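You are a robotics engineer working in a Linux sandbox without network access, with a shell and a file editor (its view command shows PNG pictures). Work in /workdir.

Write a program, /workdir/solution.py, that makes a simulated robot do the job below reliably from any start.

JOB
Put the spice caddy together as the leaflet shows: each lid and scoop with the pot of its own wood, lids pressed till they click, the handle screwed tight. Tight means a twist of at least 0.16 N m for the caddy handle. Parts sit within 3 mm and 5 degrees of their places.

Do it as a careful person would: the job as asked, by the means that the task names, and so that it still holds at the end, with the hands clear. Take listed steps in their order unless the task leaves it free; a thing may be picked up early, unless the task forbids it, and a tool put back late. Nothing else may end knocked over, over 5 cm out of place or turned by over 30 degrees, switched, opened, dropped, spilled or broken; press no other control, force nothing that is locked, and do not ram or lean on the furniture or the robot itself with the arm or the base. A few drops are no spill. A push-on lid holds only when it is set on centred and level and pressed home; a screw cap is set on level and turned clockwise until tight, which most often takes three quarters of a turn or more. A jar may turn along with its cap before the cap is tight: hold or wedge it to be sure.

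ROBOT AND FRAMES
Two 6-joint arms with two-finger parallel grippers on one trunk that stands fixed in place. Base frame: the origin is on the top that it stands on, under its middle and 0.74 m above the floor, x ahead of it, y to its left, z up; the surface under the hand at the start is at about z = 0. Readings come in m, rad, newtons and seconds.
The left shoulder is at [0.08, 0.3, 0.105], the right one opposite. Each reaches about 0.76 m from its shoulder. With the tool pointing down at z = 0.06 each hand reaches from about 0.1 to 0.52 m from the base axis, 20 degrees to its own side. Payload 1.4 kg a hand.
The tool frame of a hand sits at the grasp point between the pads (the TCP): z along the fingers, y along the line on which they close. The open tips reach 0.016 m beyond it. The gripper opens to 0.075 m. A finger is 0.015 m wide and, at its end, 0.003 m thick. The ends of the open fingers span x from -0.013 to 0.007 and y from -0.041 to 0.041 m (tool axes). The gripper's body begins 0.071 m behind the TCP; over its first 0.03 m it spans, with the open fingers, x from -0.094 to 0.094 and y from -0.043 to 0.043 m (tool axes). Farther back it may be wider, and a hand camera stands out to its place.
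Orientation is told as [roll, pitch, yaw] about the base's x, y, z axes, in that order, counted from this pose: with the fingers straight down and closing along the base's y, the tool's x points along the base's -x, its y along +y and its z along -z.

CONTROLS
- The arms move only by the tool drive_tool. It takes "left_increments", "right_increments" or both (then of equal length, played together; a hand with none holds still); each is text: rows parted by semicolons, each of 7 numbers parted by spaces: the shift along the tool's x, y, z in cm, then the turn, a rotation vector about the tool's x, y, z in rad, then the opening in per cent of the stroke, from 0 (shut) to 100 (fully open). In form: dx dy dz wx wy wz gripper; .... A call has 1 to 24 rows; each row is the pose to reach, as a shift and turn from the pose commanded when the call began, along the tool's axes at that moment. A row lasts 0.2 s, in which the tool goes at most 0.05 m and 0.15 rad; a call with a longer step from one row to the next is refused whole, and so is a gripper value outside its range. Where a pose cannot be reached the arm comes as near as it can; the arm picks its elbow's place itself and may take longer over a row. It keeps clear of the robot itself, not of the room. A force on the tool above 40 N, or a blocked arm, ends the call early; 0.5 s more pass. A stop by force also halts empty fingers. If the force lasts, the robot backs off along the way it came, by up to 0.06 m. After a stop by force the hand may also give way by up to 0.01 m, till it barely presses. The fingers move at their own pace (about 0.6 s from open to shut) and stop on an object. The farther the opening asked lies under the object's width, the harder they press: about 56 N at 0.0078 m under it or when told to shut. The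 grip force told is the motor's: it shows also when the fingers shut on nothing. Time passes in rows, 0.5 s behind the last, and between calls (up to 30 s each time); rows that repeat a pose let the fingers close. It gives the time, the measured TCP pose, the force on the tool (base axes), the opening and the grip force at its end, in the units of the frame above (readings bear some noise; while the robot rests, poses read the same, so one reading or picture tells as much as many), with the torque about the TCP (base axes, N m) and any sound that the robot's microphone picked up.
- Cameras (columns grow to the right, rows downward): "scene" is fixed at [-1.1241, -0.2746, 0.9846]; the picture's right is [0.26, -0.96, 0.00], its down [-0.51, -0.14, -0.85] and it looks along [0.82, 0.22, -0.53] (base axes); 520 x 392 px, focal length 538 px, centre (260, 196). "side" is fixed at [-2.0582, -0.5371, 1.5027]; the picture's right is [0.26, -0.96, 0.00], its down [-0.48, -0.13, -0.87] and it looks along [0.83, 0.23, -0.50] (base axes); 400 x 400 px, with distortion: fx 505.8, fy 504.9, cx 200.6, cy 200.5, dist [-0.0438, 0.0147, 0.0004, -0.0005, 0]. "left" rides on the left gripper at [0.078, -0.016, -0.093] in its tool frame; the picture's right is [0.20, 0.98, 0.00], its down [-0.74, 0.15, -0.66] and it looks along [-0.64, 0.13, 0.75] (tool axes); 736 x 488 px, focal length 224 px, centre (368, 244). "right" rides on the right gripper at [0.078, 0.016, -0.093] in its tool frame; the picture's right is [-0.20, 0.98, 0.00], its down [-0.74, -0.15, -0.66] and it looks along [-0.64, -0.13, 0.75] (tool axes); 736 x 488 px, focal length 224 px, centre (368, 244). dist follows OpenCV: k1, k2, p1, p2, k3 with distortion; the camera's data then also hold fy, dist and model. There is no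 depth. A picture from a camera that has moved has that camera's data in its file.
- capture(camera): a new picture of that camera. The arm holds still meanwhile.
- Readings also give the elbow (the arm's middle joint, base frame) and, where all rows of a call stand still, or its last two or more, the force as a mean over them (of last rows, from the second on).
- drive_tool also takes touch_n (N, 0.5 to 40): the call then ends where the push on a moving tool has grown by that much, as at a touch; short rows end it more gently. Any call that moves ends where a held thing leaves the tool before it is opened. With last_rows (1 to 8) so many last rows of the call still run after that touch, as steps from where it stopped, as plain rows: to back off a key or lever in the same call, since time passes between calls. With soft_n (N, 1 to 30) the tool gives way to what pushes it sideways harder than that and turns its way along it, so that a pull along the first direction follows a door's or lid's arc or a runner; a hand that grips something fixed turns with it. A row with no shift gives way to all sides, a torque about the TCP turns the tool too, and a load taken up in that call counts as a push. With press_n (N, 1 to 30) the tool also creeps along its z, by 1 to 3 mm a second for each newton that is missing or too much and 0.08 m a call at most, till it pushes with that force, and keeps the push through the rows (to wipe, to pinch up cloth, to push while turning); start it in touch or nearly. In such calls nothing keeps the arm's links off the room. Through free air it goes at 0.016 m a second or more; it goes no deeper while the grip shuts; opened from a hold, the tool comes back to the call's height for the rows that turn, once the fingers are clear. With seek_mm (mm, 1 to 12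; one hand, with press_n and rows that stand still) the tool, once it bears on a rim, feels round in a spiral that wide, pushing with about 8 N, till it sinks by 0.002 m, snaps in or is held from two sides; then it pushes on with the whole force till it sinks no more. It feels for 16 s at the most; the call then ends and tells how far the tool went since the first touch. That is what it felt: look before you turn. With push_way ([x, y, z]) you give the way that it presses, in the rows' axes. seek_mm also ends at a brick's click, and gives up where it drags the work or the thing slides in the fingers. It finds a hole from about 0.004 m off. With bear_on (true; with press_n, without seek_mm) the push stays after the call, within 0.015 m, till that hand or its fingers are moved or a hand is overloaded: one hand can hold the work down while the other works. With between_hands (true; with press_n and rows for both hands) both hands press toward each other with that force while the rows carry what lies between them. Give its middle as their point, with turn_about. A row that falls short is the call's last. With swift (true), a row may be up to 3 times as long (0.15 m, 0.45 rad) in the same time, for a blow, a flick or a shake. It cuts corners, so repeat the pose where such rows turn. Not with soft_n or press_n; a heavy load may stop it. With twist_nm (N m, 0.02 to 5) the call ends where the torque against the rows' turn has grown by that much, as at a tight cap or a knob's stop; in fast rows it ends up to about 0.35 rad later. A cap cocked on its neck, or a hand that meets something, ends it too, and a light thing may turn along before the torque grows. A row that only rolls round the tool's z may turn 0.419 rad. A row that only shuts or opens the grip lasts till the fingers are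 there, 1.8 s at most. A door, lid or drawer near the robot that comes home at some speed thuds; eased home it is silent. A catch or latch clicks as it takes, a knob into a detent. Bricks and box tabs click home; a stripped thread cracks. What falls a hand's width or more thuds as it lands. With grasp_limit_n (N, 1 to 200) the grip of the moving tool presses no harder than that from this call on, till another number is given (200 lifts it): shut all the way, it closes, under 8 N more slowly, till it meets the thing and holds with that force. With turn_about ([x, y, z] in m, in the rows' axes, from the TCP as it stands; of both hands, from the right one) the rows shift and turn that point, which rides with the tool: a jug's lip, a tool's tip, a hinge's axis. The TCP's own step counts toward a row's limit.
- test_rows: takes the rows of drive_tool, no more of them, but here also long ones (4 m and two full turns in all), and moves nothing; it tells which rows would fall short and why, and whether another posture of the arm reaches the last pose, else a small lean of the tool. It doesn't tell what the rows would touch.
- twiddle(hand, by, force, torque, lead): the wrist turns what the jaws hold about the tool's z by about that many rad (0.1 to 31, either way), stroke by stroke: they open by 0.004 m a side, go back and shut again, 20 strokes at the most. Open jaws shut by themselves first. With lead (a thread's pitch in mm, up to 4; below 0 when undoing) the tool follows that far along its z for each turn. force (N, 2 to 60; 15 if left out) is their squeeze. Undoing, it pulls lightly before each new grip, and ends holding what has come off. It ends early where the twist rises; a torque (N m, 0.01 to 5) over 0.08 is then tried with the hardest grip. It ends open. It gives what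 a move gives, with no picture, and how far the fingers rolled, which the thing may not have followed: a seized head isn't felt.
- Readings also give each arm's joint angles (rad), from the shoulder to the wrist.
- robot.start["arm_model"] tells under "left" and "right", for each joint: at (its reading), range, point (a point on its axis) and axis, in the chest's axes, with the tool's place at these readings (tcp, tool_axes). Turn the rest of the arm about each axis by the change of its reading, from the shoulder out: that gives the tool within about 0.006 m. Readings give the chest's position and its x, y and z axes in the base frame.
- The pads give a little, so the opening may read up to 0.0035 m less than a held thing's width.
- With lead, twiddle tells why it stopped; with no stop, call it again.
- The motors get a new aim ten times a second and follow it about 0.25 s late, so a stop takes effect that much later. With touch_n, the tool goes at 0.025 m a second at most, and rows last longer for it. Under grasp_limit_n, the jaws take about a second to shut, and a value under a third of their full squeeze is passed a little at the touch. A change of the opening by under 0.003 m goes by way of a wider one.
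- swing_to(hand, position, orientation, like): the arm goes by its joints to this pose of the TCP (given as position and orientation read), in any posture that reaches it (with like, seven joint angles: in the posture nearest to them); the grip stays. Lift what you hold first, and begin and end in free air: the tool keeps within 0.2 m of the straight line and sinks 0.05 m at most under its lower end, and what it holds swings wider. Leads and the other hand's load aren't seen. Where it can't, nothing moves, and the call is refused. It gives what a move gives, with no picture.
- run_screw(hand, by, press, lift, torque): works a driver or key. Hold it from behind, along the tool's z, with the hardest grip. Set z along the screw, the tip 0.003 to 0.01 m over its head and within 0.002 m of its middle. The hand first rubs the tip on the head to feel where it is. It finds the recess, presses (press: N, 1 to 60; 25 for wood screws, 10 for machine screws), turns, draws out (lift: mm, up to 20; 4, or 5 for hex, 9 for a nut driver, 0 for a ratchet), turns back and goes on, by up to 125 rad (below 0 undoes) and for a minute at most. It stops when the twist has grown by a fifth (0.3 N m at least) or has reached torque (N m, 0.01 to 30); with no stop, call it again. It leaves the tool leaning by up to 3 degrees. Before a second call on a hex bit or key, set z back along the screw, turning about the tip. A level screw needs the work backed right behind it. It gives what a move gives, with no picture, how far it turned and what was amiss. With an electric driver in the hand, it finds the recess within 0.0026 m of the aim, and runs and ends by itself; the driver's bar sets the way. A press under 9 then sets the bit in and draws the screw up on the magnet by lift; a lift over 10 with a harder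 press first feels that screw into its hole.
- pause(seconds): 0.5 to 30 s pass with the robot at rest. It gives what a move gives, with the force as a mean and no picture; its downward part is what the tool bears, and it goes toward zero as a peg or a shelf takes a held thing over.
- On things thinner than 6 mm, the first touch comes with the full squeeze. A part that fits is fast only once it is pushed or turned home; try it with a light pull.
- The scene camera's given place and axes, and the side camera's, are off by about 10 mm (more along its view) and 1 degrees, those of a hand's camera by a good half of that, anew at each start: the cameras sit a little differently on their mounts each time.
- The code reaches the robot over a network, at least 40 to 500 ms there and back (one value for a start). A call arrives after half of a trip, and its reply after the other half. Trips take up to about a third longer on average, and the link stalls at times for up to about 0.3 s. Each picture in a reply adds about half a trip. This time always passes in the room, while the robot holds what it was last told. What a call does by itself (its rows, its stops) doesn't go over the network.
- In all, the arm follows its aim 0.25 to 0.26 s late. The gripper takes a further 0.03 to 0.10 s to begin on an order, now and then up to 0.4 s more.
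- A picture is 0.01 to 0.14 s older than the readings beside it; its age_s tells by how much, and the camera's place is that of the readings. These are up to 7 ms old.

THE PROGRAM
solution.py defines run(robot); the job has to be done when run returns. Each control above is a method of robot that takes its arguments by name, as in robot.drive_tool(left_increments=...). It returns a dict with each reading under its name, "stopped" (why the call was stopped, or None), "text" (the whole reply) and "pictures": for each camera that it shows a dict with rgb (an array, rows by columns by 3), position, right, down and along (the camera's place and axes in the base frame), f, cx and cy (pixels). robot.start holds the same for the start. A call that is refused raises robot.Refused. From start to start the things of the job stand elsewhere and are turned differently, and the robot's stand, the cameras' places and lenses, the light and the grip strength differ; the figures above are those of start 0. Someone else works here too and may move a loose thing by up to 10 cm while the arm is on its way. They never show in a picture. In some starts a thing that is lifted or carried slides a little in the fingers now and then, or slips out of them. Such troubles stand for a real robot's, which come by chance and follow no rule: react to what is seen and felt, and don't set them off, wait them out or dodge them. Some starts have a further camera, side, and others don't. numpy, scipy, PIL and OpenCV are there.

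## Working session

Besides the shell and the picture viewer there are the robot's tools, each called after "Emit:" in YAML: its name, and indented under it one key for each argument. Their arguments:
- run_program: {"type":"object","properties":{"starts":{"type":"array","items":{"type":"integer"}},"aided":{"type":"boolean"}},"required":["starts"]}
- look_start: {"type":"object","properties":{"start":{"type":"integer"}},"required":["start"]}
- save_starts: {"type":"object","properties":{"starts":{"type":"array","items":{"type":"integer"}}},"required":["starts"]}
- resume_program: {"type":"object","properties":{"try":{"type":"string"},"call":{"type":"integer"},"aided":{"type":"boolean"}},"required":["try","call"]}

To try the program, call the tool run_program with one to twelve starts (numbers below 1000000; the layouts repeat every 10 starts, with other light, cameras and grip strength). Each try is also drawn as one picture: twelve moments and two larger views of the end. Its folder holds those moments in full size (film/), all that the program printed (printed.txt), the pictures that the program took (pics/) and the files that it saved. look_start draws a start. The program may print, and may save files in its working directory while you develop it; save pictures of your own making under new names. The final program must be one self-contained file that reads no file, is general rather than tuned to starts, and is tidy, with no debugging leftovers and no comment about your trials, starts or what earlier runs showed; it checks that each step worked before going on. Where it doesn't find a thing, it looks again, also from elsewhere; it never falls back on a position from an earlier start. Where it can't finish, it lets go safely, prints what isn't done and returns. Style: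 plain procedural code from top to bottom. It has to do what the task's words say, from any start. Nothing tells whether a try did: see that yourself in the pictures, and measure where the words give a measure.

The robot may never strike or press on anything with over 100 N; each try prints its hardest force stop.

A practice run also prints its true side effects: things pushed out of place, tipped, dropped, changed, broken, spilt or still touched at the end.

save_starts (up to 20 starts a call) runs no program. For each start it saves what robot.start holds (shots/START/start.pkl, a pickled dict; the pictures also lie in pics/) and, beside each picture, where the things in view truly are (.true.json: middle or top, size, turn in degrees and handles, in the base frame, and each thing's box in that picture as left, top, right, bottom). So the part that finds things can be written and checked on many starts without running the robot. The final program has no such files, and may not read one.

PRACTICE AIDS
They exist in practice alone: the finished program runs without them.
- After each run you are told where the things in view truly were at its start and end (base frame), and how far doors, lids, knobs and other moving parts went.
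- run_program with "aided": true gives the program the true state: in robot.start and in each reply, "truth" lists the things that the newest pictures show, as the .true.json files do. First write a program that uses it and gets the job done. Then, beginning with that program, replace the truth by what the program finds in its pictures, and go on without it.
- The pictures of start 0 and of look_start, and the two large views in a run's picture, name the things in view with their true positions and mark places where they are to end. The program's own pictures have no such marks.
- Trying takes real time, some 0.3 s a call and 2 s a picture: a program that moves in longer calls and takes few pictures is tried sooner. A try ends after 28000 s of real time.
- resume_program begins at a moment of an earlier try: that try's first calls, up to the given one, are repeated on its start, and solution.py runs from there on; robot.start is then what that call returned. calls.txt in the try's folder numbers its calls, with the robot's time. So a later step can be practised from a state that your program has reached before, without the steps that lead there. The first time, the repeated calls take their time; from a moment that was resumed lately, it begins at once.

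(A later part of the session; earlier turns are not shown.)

```bash
cd /workdir && cat src/40_fit* src/50_belief*
```

```text
# ---------------------------------------------------------------- fitting shapes to a picture

def project(view, points):
    """The pixels of points given in the camera's frame."""
    return points[..., :2] / np.maximum(points[..., 2:], 1e-3) * view["f"] + view["centre"]


def inside_picture(view, pixels, border=4):
    height, width = view["rgb"].shape[:2]
    return ((pixels >= border) & (pixels <= np.array([width, height]) - 1 - border)).all(axis=-1)


def sample(image, pixels):
    pixels = pixels.astype(np.float32)
    return cv2.remap(image, pixels[..., 0], pixels[..., 1], cv2.INTER_CUBIC, borderMode=cv2.BORDER_REPLICATE)


def hidden(points, form, pose, swell):
    """Which points, in the camera's frame, lie behind a shape swollen by so much."""
    back = inv(pose)
    start, eye = apply(back, points), back[:3, 3]
    rays = unit(start - eye)
    result = np.zeros(len(points), bool)
    for piece in form["pieces"]:
        middle = piece["middle"] - eye
        near = middle @ middle - (rays @ middle) ** 2 < (piece["radius"] + 2 * abs(swell)) ** 2
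        if near.any():
            normals, offsets = piece["planes"][:, :3], piece["planes"][:, 3] - swell
            here, there = start[near] @ normals.T + offsets, normals @ eye + offsets
            crossing = here / np.where(np.abs(here - there) < 1e-12, 1e-12, here - there)
            enter = np.where(here > 0, np.where(there > 0, 2.0, crossing), 0.0).max(axis=1)
            result[near] |= enter < np.where(there > 0, crossing, 1.0).min(axis=1)
    return result


def visible_edges(view, form, pose, others):
    """The edges of a shape at a pose in the camera's frame that the camera sees past the others."""
    edges = form["edges"]
    ray = unit(inv(pose)[:3, 3] - edges["at"])
    first, second = dot(edges["face"], ray), dot(edges["other"], ray)
    lit = (edges["rim"] != 0) & (first > 0.15) & ((second > 0.15) | (edges["rim"] == INNER) & (second < 0))
    index = np.nonzero(lit | (edges["rim"] == 0) & ((first > 0) != (second > 0)))[0]
    points = apply(pose, edges["at"][index])
    keep = inside_picture(view, project(view, points)) & (points[:, 2] > 0.02)
    beyond = 2 if form["round"] else 1  # a turned part's edges don't show against the part itself
    keep[keep] = ~hidden(points[keep] * beyond, form, pose, -0.5 * MM) | lit[index][keep]
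    for other, other_pose, swell in others:
        keep[keep] = ~hidden(points[keep], other, other_pose, swell)
    index, points = index[keep], points[keep]
    lit, face, other = lit[index], edges["face"][index], edges["other"][index]
    plane = np.cross(edges["along"][index], ray[index])
    plane *= np.sign(dot(plane, np.where(lit[:, None], other, face + other)))[:, None]
    pixels = project(view, points)
    length = norm(project(view, points + edges["along"][index] @ pose[:3, :3].T) - pixels, axis=1)
    return {"index": index, "at": edges["at"][index], "pixels": pixels, "lit": lit,
            "outward": unit((plane @ pose[:3, :3].T)[:, :2]), "weight": np.minimum(length / 3, 1)}


def find_steps(view, edges, reach):
    """For each edge, how far outward the picture's step in colour lies, and how strong it is."""
    offsets = np.arange(-reach - 1.5, reach + 1.6, 0.5)
    across = edges["pixels"][:, None] + offsets[:, None] * edges["outward"][:, None]
    along = (edges["outward"][:, ::-1] * [1, -1])[:, None]
    colours = sum(sample(view["rgb"], across + k * along) for k in (-1, 0, 1)) / 3
    inner = unit(colours[:, :2].sum(axis=1))
    change = colours[:, -2:].sum(axis=1) - colours[:, :2].sum(axis=1)
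    shading = 0.95 if reach > 2 else 0.75  # a step in brightness alone may be mere shading
    change = unit(change - shading * dot(change, inner)[:, None] * inner)
    change[edges["lit"]] = -unit(np.ones(3))
    slope = dot(colours[:, 2:] - colours[:, :-2], change[:, None])
    peak = (slope[:, 1:-1] >= slope[:, :-2]) & (slope[:, 1:-1] >= slope[:, 2:])
    near = np.exp(-0.5 * (offsets[2:-2] / reach) ** 2)
    best = np.argmax(slope[:, 1:-1] * peak * near, axis=1)
    rows = np.arange(len(best))
    before, top, after = (slope[rows, best + k] for k in range(3))
    fine = np.clip(0.25 * (before - after) / np.minimum(before - 2 * top + after, -1e-6), -0.25, 0.25)
    return offsets[best + 2] + fine, np.maximum(top, 0) * peak[rows, best]


def fit(view, form, guess, spread, others=(), reaches=(8, 5, 3, 2, 2), start=None):
    """Moves a shape from a guess at its pose in the camera's frame onto the picture's edges.

    spread is the guess's covariance. Gives the pose, the number and the share of its visible
    edges that the picture bears out, and the curvature and the pull of their misses.
    """
    pose, prior = guess if start is None else start, inv(spread)
    for reach in reaches:
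        edges = visible_edges(view, form, pose, others)
        if edges["weight"].sum() < 8:
            return {"pose": guess, "support": 0.0, "count": 0.0}
        offset, strength = find_steps(view, edges, reach)
        found = edges["pixels"] + offset[:, None] * edges["outward"]
        trust = edges["weight"] * np.clip((strength - 2) / 8, 0, 1) / max(1.0, reach / 4) ** 2
        step = np.zeros(6)
        for _ in range(4):
            pose = pose @ to_pose(step)
            points = apply(pose, edges["at"])
            miss = dot(found - project(view, points), edges["outward"])
            slopes = np.c_[edges["outward"], -dot(edges["outward"], points[:, :2]) / points[:, 2]]
            slopes = (slopes * view["f"] / points[:, 2:]) @ pose[:3, :3]
            slopes = np.c_[slopes, np.cross(edges["at"], slopes)]
            weight = trust / (1 + (miss / (0.3 * reach)) ** 2)
            curvature, pull = slopes.T @ (slopes * weight[:, None]), slopes.T @ (weight * miss)
            drift = to_vector(inv(guess) @ pose)
            step = np.linalg.solve(curvature + prior, pull - prior @ drift)
    tolerance = 0.6 + 0.25 * MM * view["f"] / points[:, 2]
    met = edges["weight"] * ((np.abs(miss) < tolerance) & (strength > 3))
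    return {"pose": pose, "support": met.sum() / edges["weight"].sum(), "count": met.sum(),
            "rim support": (met @ edges["lit"] + 3) / (edges["weight"] @ edges["lit"] + 3),
            "curvature": curvature, "pull": pull, "strain": np.sqrt(drift @ prior @ drift)}


def fit_widely(view, form, guess, spread, others=()):
    """The best of fits from several starts, as far apart as the guess's doubt asks for."""
    best = fit(view, form, guess, spread, others)
    if best["support"] < 0.85:
        sideways = np.c_[np.eye(2), -guess[:2, 3] / guess[2, 3]] @ guess[:3, :3] @ np.eye(3, 6)
        steps = spread @ sideways.T @ inv(np.linalg.cholesky(sideways @ spread @ sideways.T)).T
        for angle in np.arange(6) * np.pi / 3:
            start = guess @ to_pose(steps @ [1.6 * np.cos(angle), 1.6 * np.sin(angle)])
            other = fit(view, form, guess, spread, others, (12, 8, 5, 3, 2, 2), start)
            if other["count"] * other["support"] > best["count"] * best["support"]:
                best = other
            if best["support"] > 0.85:
                break
    return best


def silhouette(view, form, pose):
    """The pixels that a shape covers."""
    mask = np.zeros(view["rgb"].shape[:2], np.uint8)
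    for piece in form["pieces"]:
        points = apply(pose, piece["points"])
        if (points[:, 2] > 0.01).any():
            corners = np.clip(project(view, points), -2e4, 2e4) * 16
            cv2.fillConvexPoly(mask, cv2.convexHull(corners.astype(np.int32)), 1, cv2.LINE_8, 4)
    return mask > 0


# ---------------------------------------------------------------- what is known, and how well
# One Kalman filter holds each arm's joint offsets, the pose of its base, the slack by which its
# tool is off besides, and the poses of the things.

THINGS = ["board", "leaflet", "rest", *PLACES]
STATES = {name: slice(6 * k, 6 * k + 6) for k, name in
          enumerate([hand + part for hand in SIDES for part in ("", " base", " slack")] + THINGS)}
OFFSET_DOUBT = np.diag(np.square(np.array([0.6, 0.6, 0.6, 2.5, 1.8, 2.5]) * DEG))
BASE_DOUBT = np.diag(np.square([9 * MM, 3 * MM, 4 * MM, 0.3 * DEG, 0.3 * DEG, 0.3 * DEG]))
BASE_ERROR = shift(z=-3 * MM) @ turn("y", -1 * DEG)
SLACK_DOUBT = doubt(2.5 * MM, 3.5 * MM, 0.5 * DEG, 0.4 * DEG)
SLACK_JITTER = doubt(0.5 * MM, 0.5 * MM, 0.15 * DEG, 0.15 * DEG)
SHAPE_DOUBT = doubt(0.15 * MM, 0.15 * MM, 0.1 * DEG, 0.1 * DEG)


def nominal_mount(hand):
    """The hand camera's pose in the tool's frame, as drawn."""
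    side = SIDES[hand]
    mount = shift(0.0774, -0.016 * side, -0.0939)
    mount[:3, :3] = np.array([[0.2028 * side, 0.9792, 0], [-0.7386, 0.153 * side, -0.6565],
                              [-0.6429, 0.1331 * side, 0.7543]]).T
    return to_pose(to_vector(mount))


def new_job(robot):
    job = SimpleNamespace(robot=robot, reply=robot.start, doubt=np.zeros((6 * len(STATES),) * 2),
                          offsets={}, mounts={}, table_colour={}, openings={}, joints={}, leads={}, attended={},
                          poses={}, lost={}, held={}, fitted=[], fast=[], unsure=set(), heard=[], detours=[], tried=[],
                          misses=[], viewpoints=[], rounds=0, random=np.random.default_rng(0))
    for hand in SIDES:
        job.offsets[hand], job.mounts[hand] = np.zeros(6), nominal_mount(hand)
        job.openings[hand], job.leads[hand] = STROKE, np.zeros(6)
        job.joints[hand] = job.attended[hand] = joints_for(hand, read_pose(robot.start, hand))
        job.doubt[STATES[hand], STATES[hand]] = OFFSET_DOUBT
        believe(job, hand + " base", shift(*arm_base(hand)) @ BASE_ERROR, BASE_DOUBT)
        believe(job, hand + " slack", np.eye(4), SLACK_DOUBT)
    return job


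def own_axes(name, pose):
    """Takes a small move into a thing's own axes. How a round part is turned about its axis neither shows nor matters."""
    return adjoint(pose) * np.c_[[1, 1, 1, 1, 1, not (name in SHAPES and SHAPES[name]["round"])]]


def believe(job, name, pose, spread, on=None):
    """Starts afresh with a thing at a pose, perhaps on another thing; its spread is given in level axes."""
    turned, state = own_axes(name, inv(pose) @ shift(*pose[:3, 3])), STATES[name]
    job.poses[name] = pose
    job.doubt[state, :] = job.doubt[:, state] = 0
    if on:
        lever = adjoint(inv(pose) @ job.poses[on])
        job.doubt[state, :] = lever @ job.doubt[STATES[on], :]
        job.doubt[:, state] = job.doubt[:, STATES[on]] @ lever.T
    job.doubt[state, state] += turned @ spread @ turned.T
    for part in job.fitted if name == "board" else []:
        believe(job, part, pose @ PLACES[part], doubt(0.7 * MM, 0.5 * MM, 0.7 * DEG, 2 * DEG), name)


def forget(job, name):
    """Drops a thing from what is known, but for keeping clear of where it was. The parts fitted to the board go with it."""
    for gone in [name] + (job.fitted if name == "board" else []):
        if gone in job.poses:
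            job.lost[gone] = job.poses.pop(gone)


def give_up_on(job, name):
    """Forgets a thing that has not turned out to be as it was thought; the same find will count for less."""
    job.misses.append((name, job.poses[name][:3, 3]))
    job.tried.clear()
    forget(job, name)


def loosen(job, name, spread):
    """Allows for a thing having moved. The parts fitted to the board move with it."""
    slopes = np.zeros((len(job.doubt), 6))
    for moved in [name] + (job.fitted if name == "board" else []):
        slopes[STATES[moved]] = own_axes(moved, inv(job.poses[moved]) @ shift(*job.poses[name][:3, 3]))
    job.doubt = job.doubt + slopes @ spread @ slopes.T


def true_tool(job, hand, joints=None):
    """Where the tool truly is at these joint readings, or now."""
    joints = job.joints[hand] if joints is None else joints
    base = job.poses[hand + " base"] @ shift(*-arm_base(hand))
    return base @ tool_at(hand, joints + job.offsets[hand]) @ job.poses[hand + " slack"]


def joints_to_reach(job, hand, tool):
    """The joint readings at which the tool truly is at these poses."""
    base = job.poses[hand + " base"] @ shift(*-arm_base(hand))
    return joints_for(hand, inv(base) @ tool @ inv(job.poses[hand + " slack"])) - job.offsets[hand]


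def camera_of(job, view):
    return true_tool(job, view["hand"], view["joints"]) @ job.mounts[view["hand"]]


def expect(job, view, name):
    """A thing's pose in the camera's frame, and how that changes with the filter's states."""
    hand = view["hand"]
    tools = true_tool(job, hand, view["joints"] + NUDGES)
    lever = -adjoint(inv(job.poses[name]) @ tools[0])
    slopes = np.zeros((6, len(job.doubt)))
    slopes[:, STATES[name]], slopes[:, STATES[hand + " slack"]] = np.eye(6), lever
    slopes[:, STATES[hand + " base"]] = -adjoint(inv(job.poses[name]) @ job.poses[hand + " base"])
    slopes[:, STATES[hand]] = lever @ levers_of(inv(tools[0]) @ tools)
    return inv(tools[0] @ job.mounts[hand]) @ job.poses[name], slopes


def learn(job, view, name, seen):
    """Takes a fit of a thing into the filter."""
    taken = np.zeros(len(job.doubt))
    for _ in range(3):
        pose, slopes = expect(job, view, name)
        spread = slopes @ job.doubt @ slopes.T + SHAPE_DOUBT
        gain = job.doubt @ slopes.T @ inv(np.eye(6) + seen["curvature"] @ spread)
        miss = to_vector(inv(seen["pose"]) @ pose) - slopes @ taken
        step = gain @ (seen["pull"] - seen["curvature"] @ miss) - taken
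        for hand in SIDES:
            job.offsets[hand] = job.offsets[hand] + step[STATES[hand]]
        for other, pose in job.poses.items():
            job.poses[other] = pose @ to_pose(step[STATES[other]])
        taken += step
    job.doubt = job.doubt - gain @ seen["curvature"] @ slopes @ job.doubt
    job.doubt = (job.doubt + job.doubt.T) / 2


def standing(job):
    """The things that stand somewhere, and are known to."""
    return [name for name in THINGS if name in job.poses]


def in_hand(job, view, but=None):
    """The fingers and what they hold: shapes, their poses in the camera's frame and their margins."""
    back, held = inv(job.mounts[view["hand"]]), job.held.get(view["hand"])
    load = [(SHAPES[held["name"]], back @ held["pose"], 1.5 * MM)] if held and held["name"] != but else []
    return [(view["fingers"], back, 1.2 * MM)] + load


def in_the_way(job, view, but=None):
    """All that may hide a thing from the camera."""
    back = inv(camera_of(job, view))
    return in_hand(job, view, but) + [(SHAPES[name], back @ job.poses[name], 0.0 if name in ("board", "rest") else 2 * MM)
                                      for name in standing(job) if name != but]


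def showing(job, view, name):
    """How much of a thing's edges a picture should show."""
    pose = inv(camera_of(job, view)) @ job.poses[name]
    return visible_edges(view, SHAPES[name], pose, in_the_way(job, view, name))["weight"].sum()


def sight(job, view, name, least=0.7):
    """Looks for a thing where it is expected and learns from it. None means that it is out of view."""
    if showing(job, view, name) < 20:
        return None
    pose, slopes = expect(job, view, name)
    others = in_the_way(job, view, name)
    seen = fit_widely(view, SHAPES[name], pose, slopes @ job.doubt @ slopes.T + SHAPE_DOUBT, others)
    found = bool(seen["support"] >= least and seen["strain"] < 5)
    note("   see", name, round(seen["support"], 2), round(seen["count"]), round(seen.get("strain", 0), 1), to_vector(inv(pose) @ seen["pose"]) / [MM, MM, MM, DEG, DEG, DEG])
    if found:
        learn(job, view, name, seen)
    return found


def make_view(job, hand, picture):
    camera = shift(*picture["position"])
    camera[:3, :3] = np.array([picture["right"], picture["down"], picture["along"]]).T
    return {"hand": hand, "rgb": picture["rgb"].astype(np.float32), "f": picture["f"],
            "centre": np.array([picture["cx"], picture["cy"]]) - 0.5,
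            "joints": joints_for(hand, to_pose(to_vector(camera)) @ inv(nominal_mount(hand))),
            "fingers": fingers_shape(min(job.reply[hand + "_opening"], STROKE))}


def attend(job, view):
    """Turns to a picture: the more the arm's posture differs from the last one, the less its slack is known."""
    hand = view["hand"]
    name, change = hand + " slack", (view["joints"] - job.attended[hand]) * [0.4, 1, 1, 0.5, 0.7, 0.4]
    kept, state = np.exp(-change @ change / 2), STATES[name]
    job.poses[name], job.attended[hand] = to_pose(kept * to_vector(job.poses[name])), view["joints"]
    job.doubt[state, :] *= kept
    job.doubt[:, state] *= kept
    job.doubt[state, state] += (1 - kept ** 2) * SLACK_DOUBT + SLACK_JITTER


def measure_mount(job, hand, views):
    """Finds where the camera sits on the hand from the fingers in its pictures; tells whether they bear it out."""
    guess = inv(nominal_mount(hand))
    spread = adjoint(inv(guess)) @ doubt(4 * MM, 9 * MM, 0.35 * DEG, 0.35 * DEG) @ adjoint(inv(guess)).T
    rough = max((fit_widely(view, view["fingers"], shift(z=depth * MM) @ guess, spread)
                 for view in views for depth in (-20, 0, 20)), key=lambda seen: seen["count"] * seen["support"])
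    fits = sorted((fit(view, view["fingers"], guess, spread, (), (3, 2, 2), rough["pose"]) for view in views),
                  key=lambda seen: -seen["count"])[:3]
    job.mounts[hand] = inv(guess @ to_pose(np.median([to_vector(inv(guess) @ seen["pose"]) for seen in fits], axis=0)))
    note("mount", hand, [round(seen["support"], 2) for seen in fits], (job.mounts[hand] - nominal_mount(hand))[:3, 3] / MM)
    return fits[0]["support"] > 0.8
```

```bash
cd /workdir && cat src/60_find*
```

```text
# ---------------------------------------------------------------- finding things anew

CELL = 5 * MM
CELLS = np.stack(np.meshgrid(np.arange(-0.3, 1.0, CELL), np.arange(-0.6, 0.95, CELL), indexing="ij"), axis=-1)


def ground_pixels(job, view, height):
    """The pixels at which the table's cells show, raised to a height, and how well each is seen."""
    points = apply(inv(camera_of(job, view)), np.dstack([CELLS, np.full(CELLS.shape[:2], height)]))
    pixels = project(view, points)
    blind = sum(silhouette(view, form, pose) for form, pose, _ in in_hand(job, view)).astype(np.float32)
    seen = inside_picture(view, pixels) & (sample(cv2.dilate(blind, np.ones((7, 7))), pixels) < 0.5)
    return pixels, seen / dot(points, points) ** 2


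def from_above(job, views, paint, height=0.0):
    """A map of the table, painted with a measure taken of each picture; zero where nothing is seen."""
    total, weights = 0.0, 1e-9
    for view in views:
        pixels, weight = ground_pixels(job, view, height)
        total, weights = total + weight * sample(paint(job, view), pixels), weights + weight
    return (total / weights).astype(np.float32)


def measure_table_colour(job, hand, views):
    middle = (np.abs(CELLS - [0.3, 0]) < [0.2, 0.3]).all(axis=-1)
    colours = []
    for view in views:
        pixels, weight = ground_pixels(job, view, 0.0)
        colours.append(sample(view["rgb"], pixels)[middle & (weight > 0)])
    colours = np.concatenate(colours) + 4
    warmth = colours[:, 0] / colours[:, 2]
    job.table_colour[hand] = np.median(colours[warmth <= np.median(warmth)], axis=0)


def tints(job, view):
    """How much lighter, warmer and redder than the table each pixel is."""
    if "tints" not in view:
        colours = np.log((cv2.GaussianBlur(view["rgb"], (0, 0), 0.7) + 4) / job.table_colour[view["hand"]])
        red, green, blue = np.moveaxis(colours.astype(np.float32), -1, 0)
        view["tints"] = green, red - blue, red - green
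    return view["tints"]


def ramp(values, low, high):
    return np.clip((values - low) / (high - low), 0, 1)


def woodenness(job, view):
    glare = ramp(cv2.GaussianBlur(view["rgb"][..., 0], (0, 0), 0.7), 220, 250)  # pales the light woods
    return 2 * ramp(tints(job, view)[1] + 0.25 * glare, 0.3, 0.5) - 1


def oakness(job, view):
    light, warm, _ = tints(job, view)
    return 2 * ramp(warm, 0.55, 0.8) * ramp(light, -0.7, -0.4) - 1


def tableness(job, view):
    light, warm, red = tints(job, view)
    return 2 * ramp(np.abs(warm), 0.25, 0.15) * ramp(np.abs(red), 0.16, 0.1) * ramp(np.abs(light + 0.2), 0.75, 0.6) - 1


def paperness(job, view):
    light, warm, _ = tints(job, view)
    return ramp(light, 0.15, 0.4) * ramp(warm, 0.65, 0.5) * ramp(warm, 0.1, 0.2) - np.maximum(tableness(job, view), 0)


def match_flat(chart, patches, yaws, count):
    """The poses at which a pattern of oblongs (x, y, half length, half width, worth) suits a map best."""
    x, y = np.meshgrid(*[np.arange(-55, 56) * CELL] * 2, indexing="ij")
    scores = []
    for yaw in yaws:
        u, v = x * np.cos(yaw) + y * np.sin(yaw), y * np.cos(yaw) - x * np.sin(yaw)
        pattern = sum(worth * ramp(np.abs(u - px), a + CELL / 2, a - CELL / 2) * ramp(np.abs(v - py), b + CELL / 2, b - CELL / 2)
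                      for px, py, a, b, worth in np.array(patches) * [MM, MM, MM, MM, 1])
        scores.append(cv2.filter2D(chart, -1, pattern.astype(np.float32), borderType=cv2.BORDER_CONSTANT))
    scores, which, poses = np.max(scores, axis=0), np.argmax(scores, axis=0), []
    for _ in range(count):
        cell = np.unravel_index(np.argmax(scores), scores.shape)
        poses.append(shift(*CELLS[cell]) @ turn("z", yaws[which[cell]]))
        scores[norm(CELLS - CELLS[cell], axis=-1) < 0.05] = -np.inf
    return poses


def adopt(job, views, name, poses, spread, least=0.7):
    """Tries a thing at several poses, and keeps the one that the pictures bear out best."""
    trials = []
    for pose in poses:
        believe(job, name, pose, spread)
        for view in views:
            guess, slopes = expect(job, view, name)
            seen = fit(view, SHAPES[name], guess, slopes @ job.doubt @ slopes.T + SHAPE_DOUBT,
                       in_the_way(job, view, name), (16, 12, 8, 5, 3, 2, 2))
            if seen["support"] >= least:
                trials.append((seen["count"] * seen["support"] ** 4, pose, view, seen))
    for tried in [name] + (job.fitted if name == "board" else []):
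        del job.poses[tried]
    if trials:
        _, pose, view, seen = max(trials, key=lambda trial: trial[0])
        believe(job, name, pose, spread)
        attend(job, view)
        learn(job, view, name, seen)
    return bool(trials)


def on_table(across, spin):
    return doubt(across, 0.3 * MM, 0.2 * DEG, spin)


def find_board(job, views):
    chart = from_above(job, views, oakness, BOARD_TOP * MM)
    poses = match_flat(chart, [(0, 0, 125, 85, 2), (0, 0, 150, 110, -1)], np.arange(0, 180, 4) * DEG, 2)
    return adopt(job, views, "board", [pose @ turn("z", half) for pose in poses for half in (0, np.pi)],
                 on_table(0.02, 6 * DEG))


def find_table(job, views):
    """Maps the bare table, and the extent of its top."""
    job.bare = from_above(job, views, tableness) > 0.5
    _, labels, stats, _ = cv2.connectedComponentsWithStats(cv2.erode(job.bare.astype(np.uint8), np.ones((3, 3))))
    outline = cv2.convexHull(cv2.findNonZero((labels == 1 + np.argmax(stats[1:, cv2.CC_STAT_AREA])).astype(np.uint8)))
    job.table = cv2.fillConvexPoly(np.zeros(labels.shape, np.uint8), outline, 1) > 0


def cell_of(points):
    index = np.rint((np.asarray(points)[..., :2] - CELLS[0, 0]) / CELL).astype(int)
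    return tuple(np.moveaxis(np.clip(index, 0, np.array(CELLS.shape[:2]) - 1), -1, 0))


def find_leaflet(job, views):
    patches = [(0, -86, 210, 10, 1), (0, -106, 210, 10, -1), (-230, -86, 20, 10, -1), (230, -86, 20, 10, -1)]
    poses = match_flat(from_above(job, views, paperness), patches, np.arange(-180, 0, 2) * DEG, 3)
    return adopt(job, views, "leaflet", poses, doubt(0.01, 1 * MM, 0.5 * DEG, 2 * DEG), 0.6)


def find_rest(job, views):
    inland = cv2.erode(job.table.astype(np.uint8), np.ones((9, 9))) > 0
    chart = np.where(inland, from_above(job, views, unexplained, 10 * MM), -1).astype(np.float32)
    patches = [(0, y, 105, 7, 2) for y in (-19, 19)] + [(0, 0, 115, 38, -0.7)]
    return adopt(job, views, "rest", match_flat(chart, patches, np.arange(0, 180, 3) * DEG, 3), on_table(5 * MM, 2 * DEG), 0.6)


def has_its_wood(name, tint):
    """Whether a part's own wood suits a tint best. Only the handle is of oak; a pot shows mostly its shaded side."""
    tones = {"ash": (0.45, 0.64, 0.26), "cherry": (-0.1, 1.13, 0.59), "walnut": (-0.45, 0.73, 0.39)}
    tones.update({name: (-0.3, 0.95, 0.42)} if name == "handle" else {})
    tint = np.add(tint, [0.6 if SHAPES[name]["kind"] == "pot" else 0, 0, 0])
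    return name.startswith(min(tones, key=lambda wood: norm((tint - tones[wood]) / [0.3, 0.12, 0.06])))


def unlike_oak(job, view, board):
    """How unlike the board's each pixel's tint is, shading and grain aside."""
    light, warm, red = (tint - np.median(tint[board]) for tint in tints(job, view))
    difference = norm([light / 0.25, (warm + 0.15 * light) / 0.07, (red - 0.41 * warm + 0.05 * light) / 0.02], axis=0)
    return np.interp(difference, [2, 3.2, 7], [-1, 1, 6])


def unexplained(job, view, fallen=False, rails=False):
    """How wooden each pixel is; zero where a known thing or the hand shows.

    With fallen, other woods count on the board too. Light woods count on the scoop rest unless its rails are left out.
    """
    wood, square = woodenness(job, view), np.ones((5, 5))
    known, board = np.zeros((2,) + wood.shape, bool)
    for form, pose, _ in in_the_way(job, view):
        mask = silhouette(view, form, pose).astype(np.uint8)
        covered = cv2.dilate(mask, square) > 0
        if form["kind"] == "board":
            wood[covered], board = 0, cv2.erode(mask, square) > 0
        else:
            known |= covered & (tints(job, view)[0] < -0.25 if form["kind"] == "rest" and not rails else True)
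    if fallen and np.sum(board & ~known) > 500:
        wood[board] = unlike_oak(job, view, board & ~known)[board]
    wood[known] = 0
    return wood


def ground_under(job, view, pixels, height):
    """The points at a height that show at these pixels."""
    camera = camera_of(job, view)
    rays = np.c_[(pixels - view["centre"]) / view["f"], np.ones(len(pixels))] @ camera[:3, :3].T
    return camera[:3, 3] + rays * (height - camera[2, 3]) / np.minimum(rays[:, 2:], -1e-3)


def blobs(job, view, wood):
    """Patches of wood on the table that may be parts: their distance, their place and their pixels."""
    mask = cv2.morphologyEx((wood > 0.3).astype(np.uint8), cv2.MORPH_OPEN, np.ones((3, 3)))
    _, labels, stats, _ = cv2.connectedComponentsWithStats(mask)
    found, camera = [], camera_of(job, view)[:3, 3]
    for label in np.nonzero(stats[1:, cv2.CC_STAT_AREA] >= 40)[0] + 1:
        pixels = np.argwhere(labels == label)[:, ::-1]
        points = ground_under(job, view, pixels, 10 * MM)
        distances = norm(points - camera, axis=1)
        foot = points[distances <= np.percentile(distances, 30)].mean(axis=0)
        area = len(pixels) * (norm(foot - camera) / view["f"]) ** 2
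        if job.table[cell_of(foot)] and 1e-4 < area < 0.03:
            found.append({"distance": norm(foot - camera), "foot": foot, "pixels": pixels, "view": view})
    return found


def lay_over(job, blob, wood, form, poses):
    """Slides a shape at each of these poses over a blob; gives the poses that suit it best."""
    view, pixels = blob["view"], blob["pixels"]
    back, gap = inv(camera_of(job, view)), max(1.5, 3 * MM * view["f"] / blob["distance"])
    spots = np.stack(np.meshgrid(*[np.arange(low - 2 * gap, high + 2 * gap, max(gap, (high - low) / 35))
                                   for low, high in zip(pixels.min(axis=0), pixels.max(axis=0))]), axis=-1).reshape(-1, 2)
    middle, results = (corners_of(form).min(axis=0) + corners_of(form).max(axis=0)) / 2, []
    for pose in poses:
        centre = apply(pose, middle)
        moves = ground_under(job, view, np.vstack([pixels.mean(axis=0), spots]), centre[2]) - centre
        edges = visible_edges(view, form, back @ shift(*moves[0]) @ pose, ())
        use = np.nonzero(~edges["lit"])[0]
        use = use[::1 + len(use) // 70]
        if len(use) > 10:
            outline = project(view, apply(back, apply(pose, edges["at"][use]) + moves[:, None]))
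            across = gap * edges["outward"][use]
            scores = (sample(wood, outline - across) - sample(wood, outline + across)) @ edges["weight"][use]
            results.append((scores.max() / edges["weight"][use].sum() / 2, shift(*moves[np.argmax(scores)]) @ pose))
    return [pose for score, pose in sorted(results, key=lambda result: -result[0])[:3] if score > 0.3]


def is_near(job, support, point, margin):
    """Whether a point is over the board or the scoop rest, or within a margin of it."""
    extent = np.abs(corners_of(SHAPES[support])[:, :2]).max(axis=0)
    return support in job.poses and (np.abs(apply(inv(job.poses[support]), point)[:2]) < extent + margin).all()


def resting_doubt(job, pose, across, spin):
    """The doubt of a resting part's pose; one that touches the board or the scoop rest may lean."""
    if is_near(job, "rest", pose[:3, 3], 0.03) or is_near(job, "board", pose[:3, 3], 0.02):
        return doubt(across, 4 * MM, 12 * DEG, spin)
    return doubt(across, 0.3 * MM, (3 if tilt_of(pose) > 1 else 0.2) * DEG, spin)


def likely_poses(job, blob, wood, name, fallen):
    """The poses in which a part may make a blob: upright on the table or the rest; if fallen, any way up and on the board too."""
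    form, poses = SHAPES[name], []
    for angle in [0] + list(RIGHTING[form["kind"]]) * fallen:
        flat = resting_poses(name, angle)
        poses += [pose for pose in lay_over(job, blob, wood, form, flat) if not is_near(job, "board", pose[:3, 3], -0.01)]
        for support, height in [("rest", 14)] * (fallen or form["kind"] == "scoop") + [("board", 19)] * fallen:
            if is_near(job, support, blob["foot"], 0.05):
                poses += [pose for pose in lay_over(job, blob, wood, form, raised(flat, height * MM))
                          if is_near(job, support, pose[:3, 3], 0.01)]
        if form["kind"] == "scoop" and is_near(job, "rest", blob["foot"], 0.05):
            for roll in (-25, 25):
                poses += lay_over(job, blob, wood, form, raised(flat @ turn("x", roll * DEG), 2 * MM))
    if fallen and "board" in job.poses and norm((job.poses["board"] @ PLACES[name])[:3, 3] - blob["foot"]) < 0.07:
        poses.append(job.poses["board"] @ PLACES[name])
    return poses


def rate(job, view, wood, name, seen):
    """How well a fit of a part explains a picture: by its edges, by its wood and by how likely such a pose is."""
    form, pose = SHAPES[name], camera_of(job, view) @ seen["pose"]
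    covered = silhouette(view, form, seen["pose"]).astype(np.uint8)
    inner = (cv2.erode(covered, np.ones((3, 3))) > 0) & (wood != 0)
    if seen["count"] < 15 or inner.sum() < 20 or seen["strain"] > 5:
        return 0.0
    if not has_its_wood(name, [np.median(tint[inner]) for tint in tints(job, view)]):
        return 0.0
    around = cv2.dilate(covered, np.ones((9, 9))) > cv2.dilate(covered, np.ones((3, 3)))
    in_view = seen["count"] / seen["support"] / visible_edges(view, form, seen["pose"], ())["weight"].sum()
    overlap = -room(job, carried(pose, part_balls(name)), [other for other in THINGS if other not in job.poses]).min()
    misses = sum(missed == name and norm(point - pose[:3, 3]) < 0.03 for missed, point in job.misses)
    at_home = "board" in job.poses and norm((job.poses["board"] @ PLACES[name] - pose)[:3, 3]) < 5 * MM
    return (seen["support"] * seen["rim support"] ** 0.4 * in_view ** 0.2 * (1 - np.exp(-seen["count"] / 12))
            * np.mean(wood[inner] > 0) * (1 - 0.4 * np.mean(wood[around] > 0))
            - 0.2 * ramp(overlap, 5 * MM, 10 * MM) - 0.08 * (lie_of(name, pose) > 0) - 0.06 * min(misses, 2) + 0.15 * at_home)


def try_part(job, blob, woods, name, fallen):
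    """How well a part explains a blob, at the pose that does so best."""
    view, best = blob["view"], {"score": 0.0}
    others = in_the_way(job, view)
    for pose in likely_poses(job, blob, woods[0], name, fallen):
        believe(job, name, pose, resting_doubt(job, pose, 0.01, 12 * DEG))
        guess, slopes = expect(job, view, name)
        seen = fit(view, SHAPES[name], guess, slopes @ job.doubt @ slopes.T + SHAPE_DOUBT, others, (6, 4, 3, 3, 2, 2))
        del job.poses[name]
        score = rate(job, view, woods[1], name, seen)
        if score > best["score"]:
            best = {"score": score, "name": name, "pose": pose, "seen": seen}
    return best


def find_parts(job, views, names, least, fallen=False):
    """Looks for these parts wherever the pictures show wood that nothing known explains; gives what stays unexplained."""
    left_over = []
    found = [blob for view in views for blob in blobs(job, view, unexplained(job, view, fallen))]
    for blob in sorted(found, key=lambda blob: blob["distance"]):
        missing, view = [name for name in names if name not in job.poses], blob["view"]
        woods = [unexplained(job, view, fallen, rails) for rails in (False, True)]
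        if not missing or np.mean(woods[0][tuple(blob["pixels"][:, ::-1].T)] > 0) < 0.4:
            continue
        attend(job, view)
        best = max((try_part(job, blob, woods, name, fallen) for name in missing), key=lambda trial: trial["score"])
        if best["score"] >= least:
            name, pose = best["name"], best["pose"]
            believe(job, name, pose, resting_doubt(job, pose, 0.01, 12 * DEG))
            learn(job, view, name, best["seen"])
            note("found", name, round(best["score"], 2), round(blob["distance"], 2), lie_of(name, pose))
        else:
            left_over.append(blob["foot"])
            note("blob", blob["foot"][:2] * 100, round(blob["distance"], 2), best.get("name"), round(best["score"], 2))
    return left_over
```

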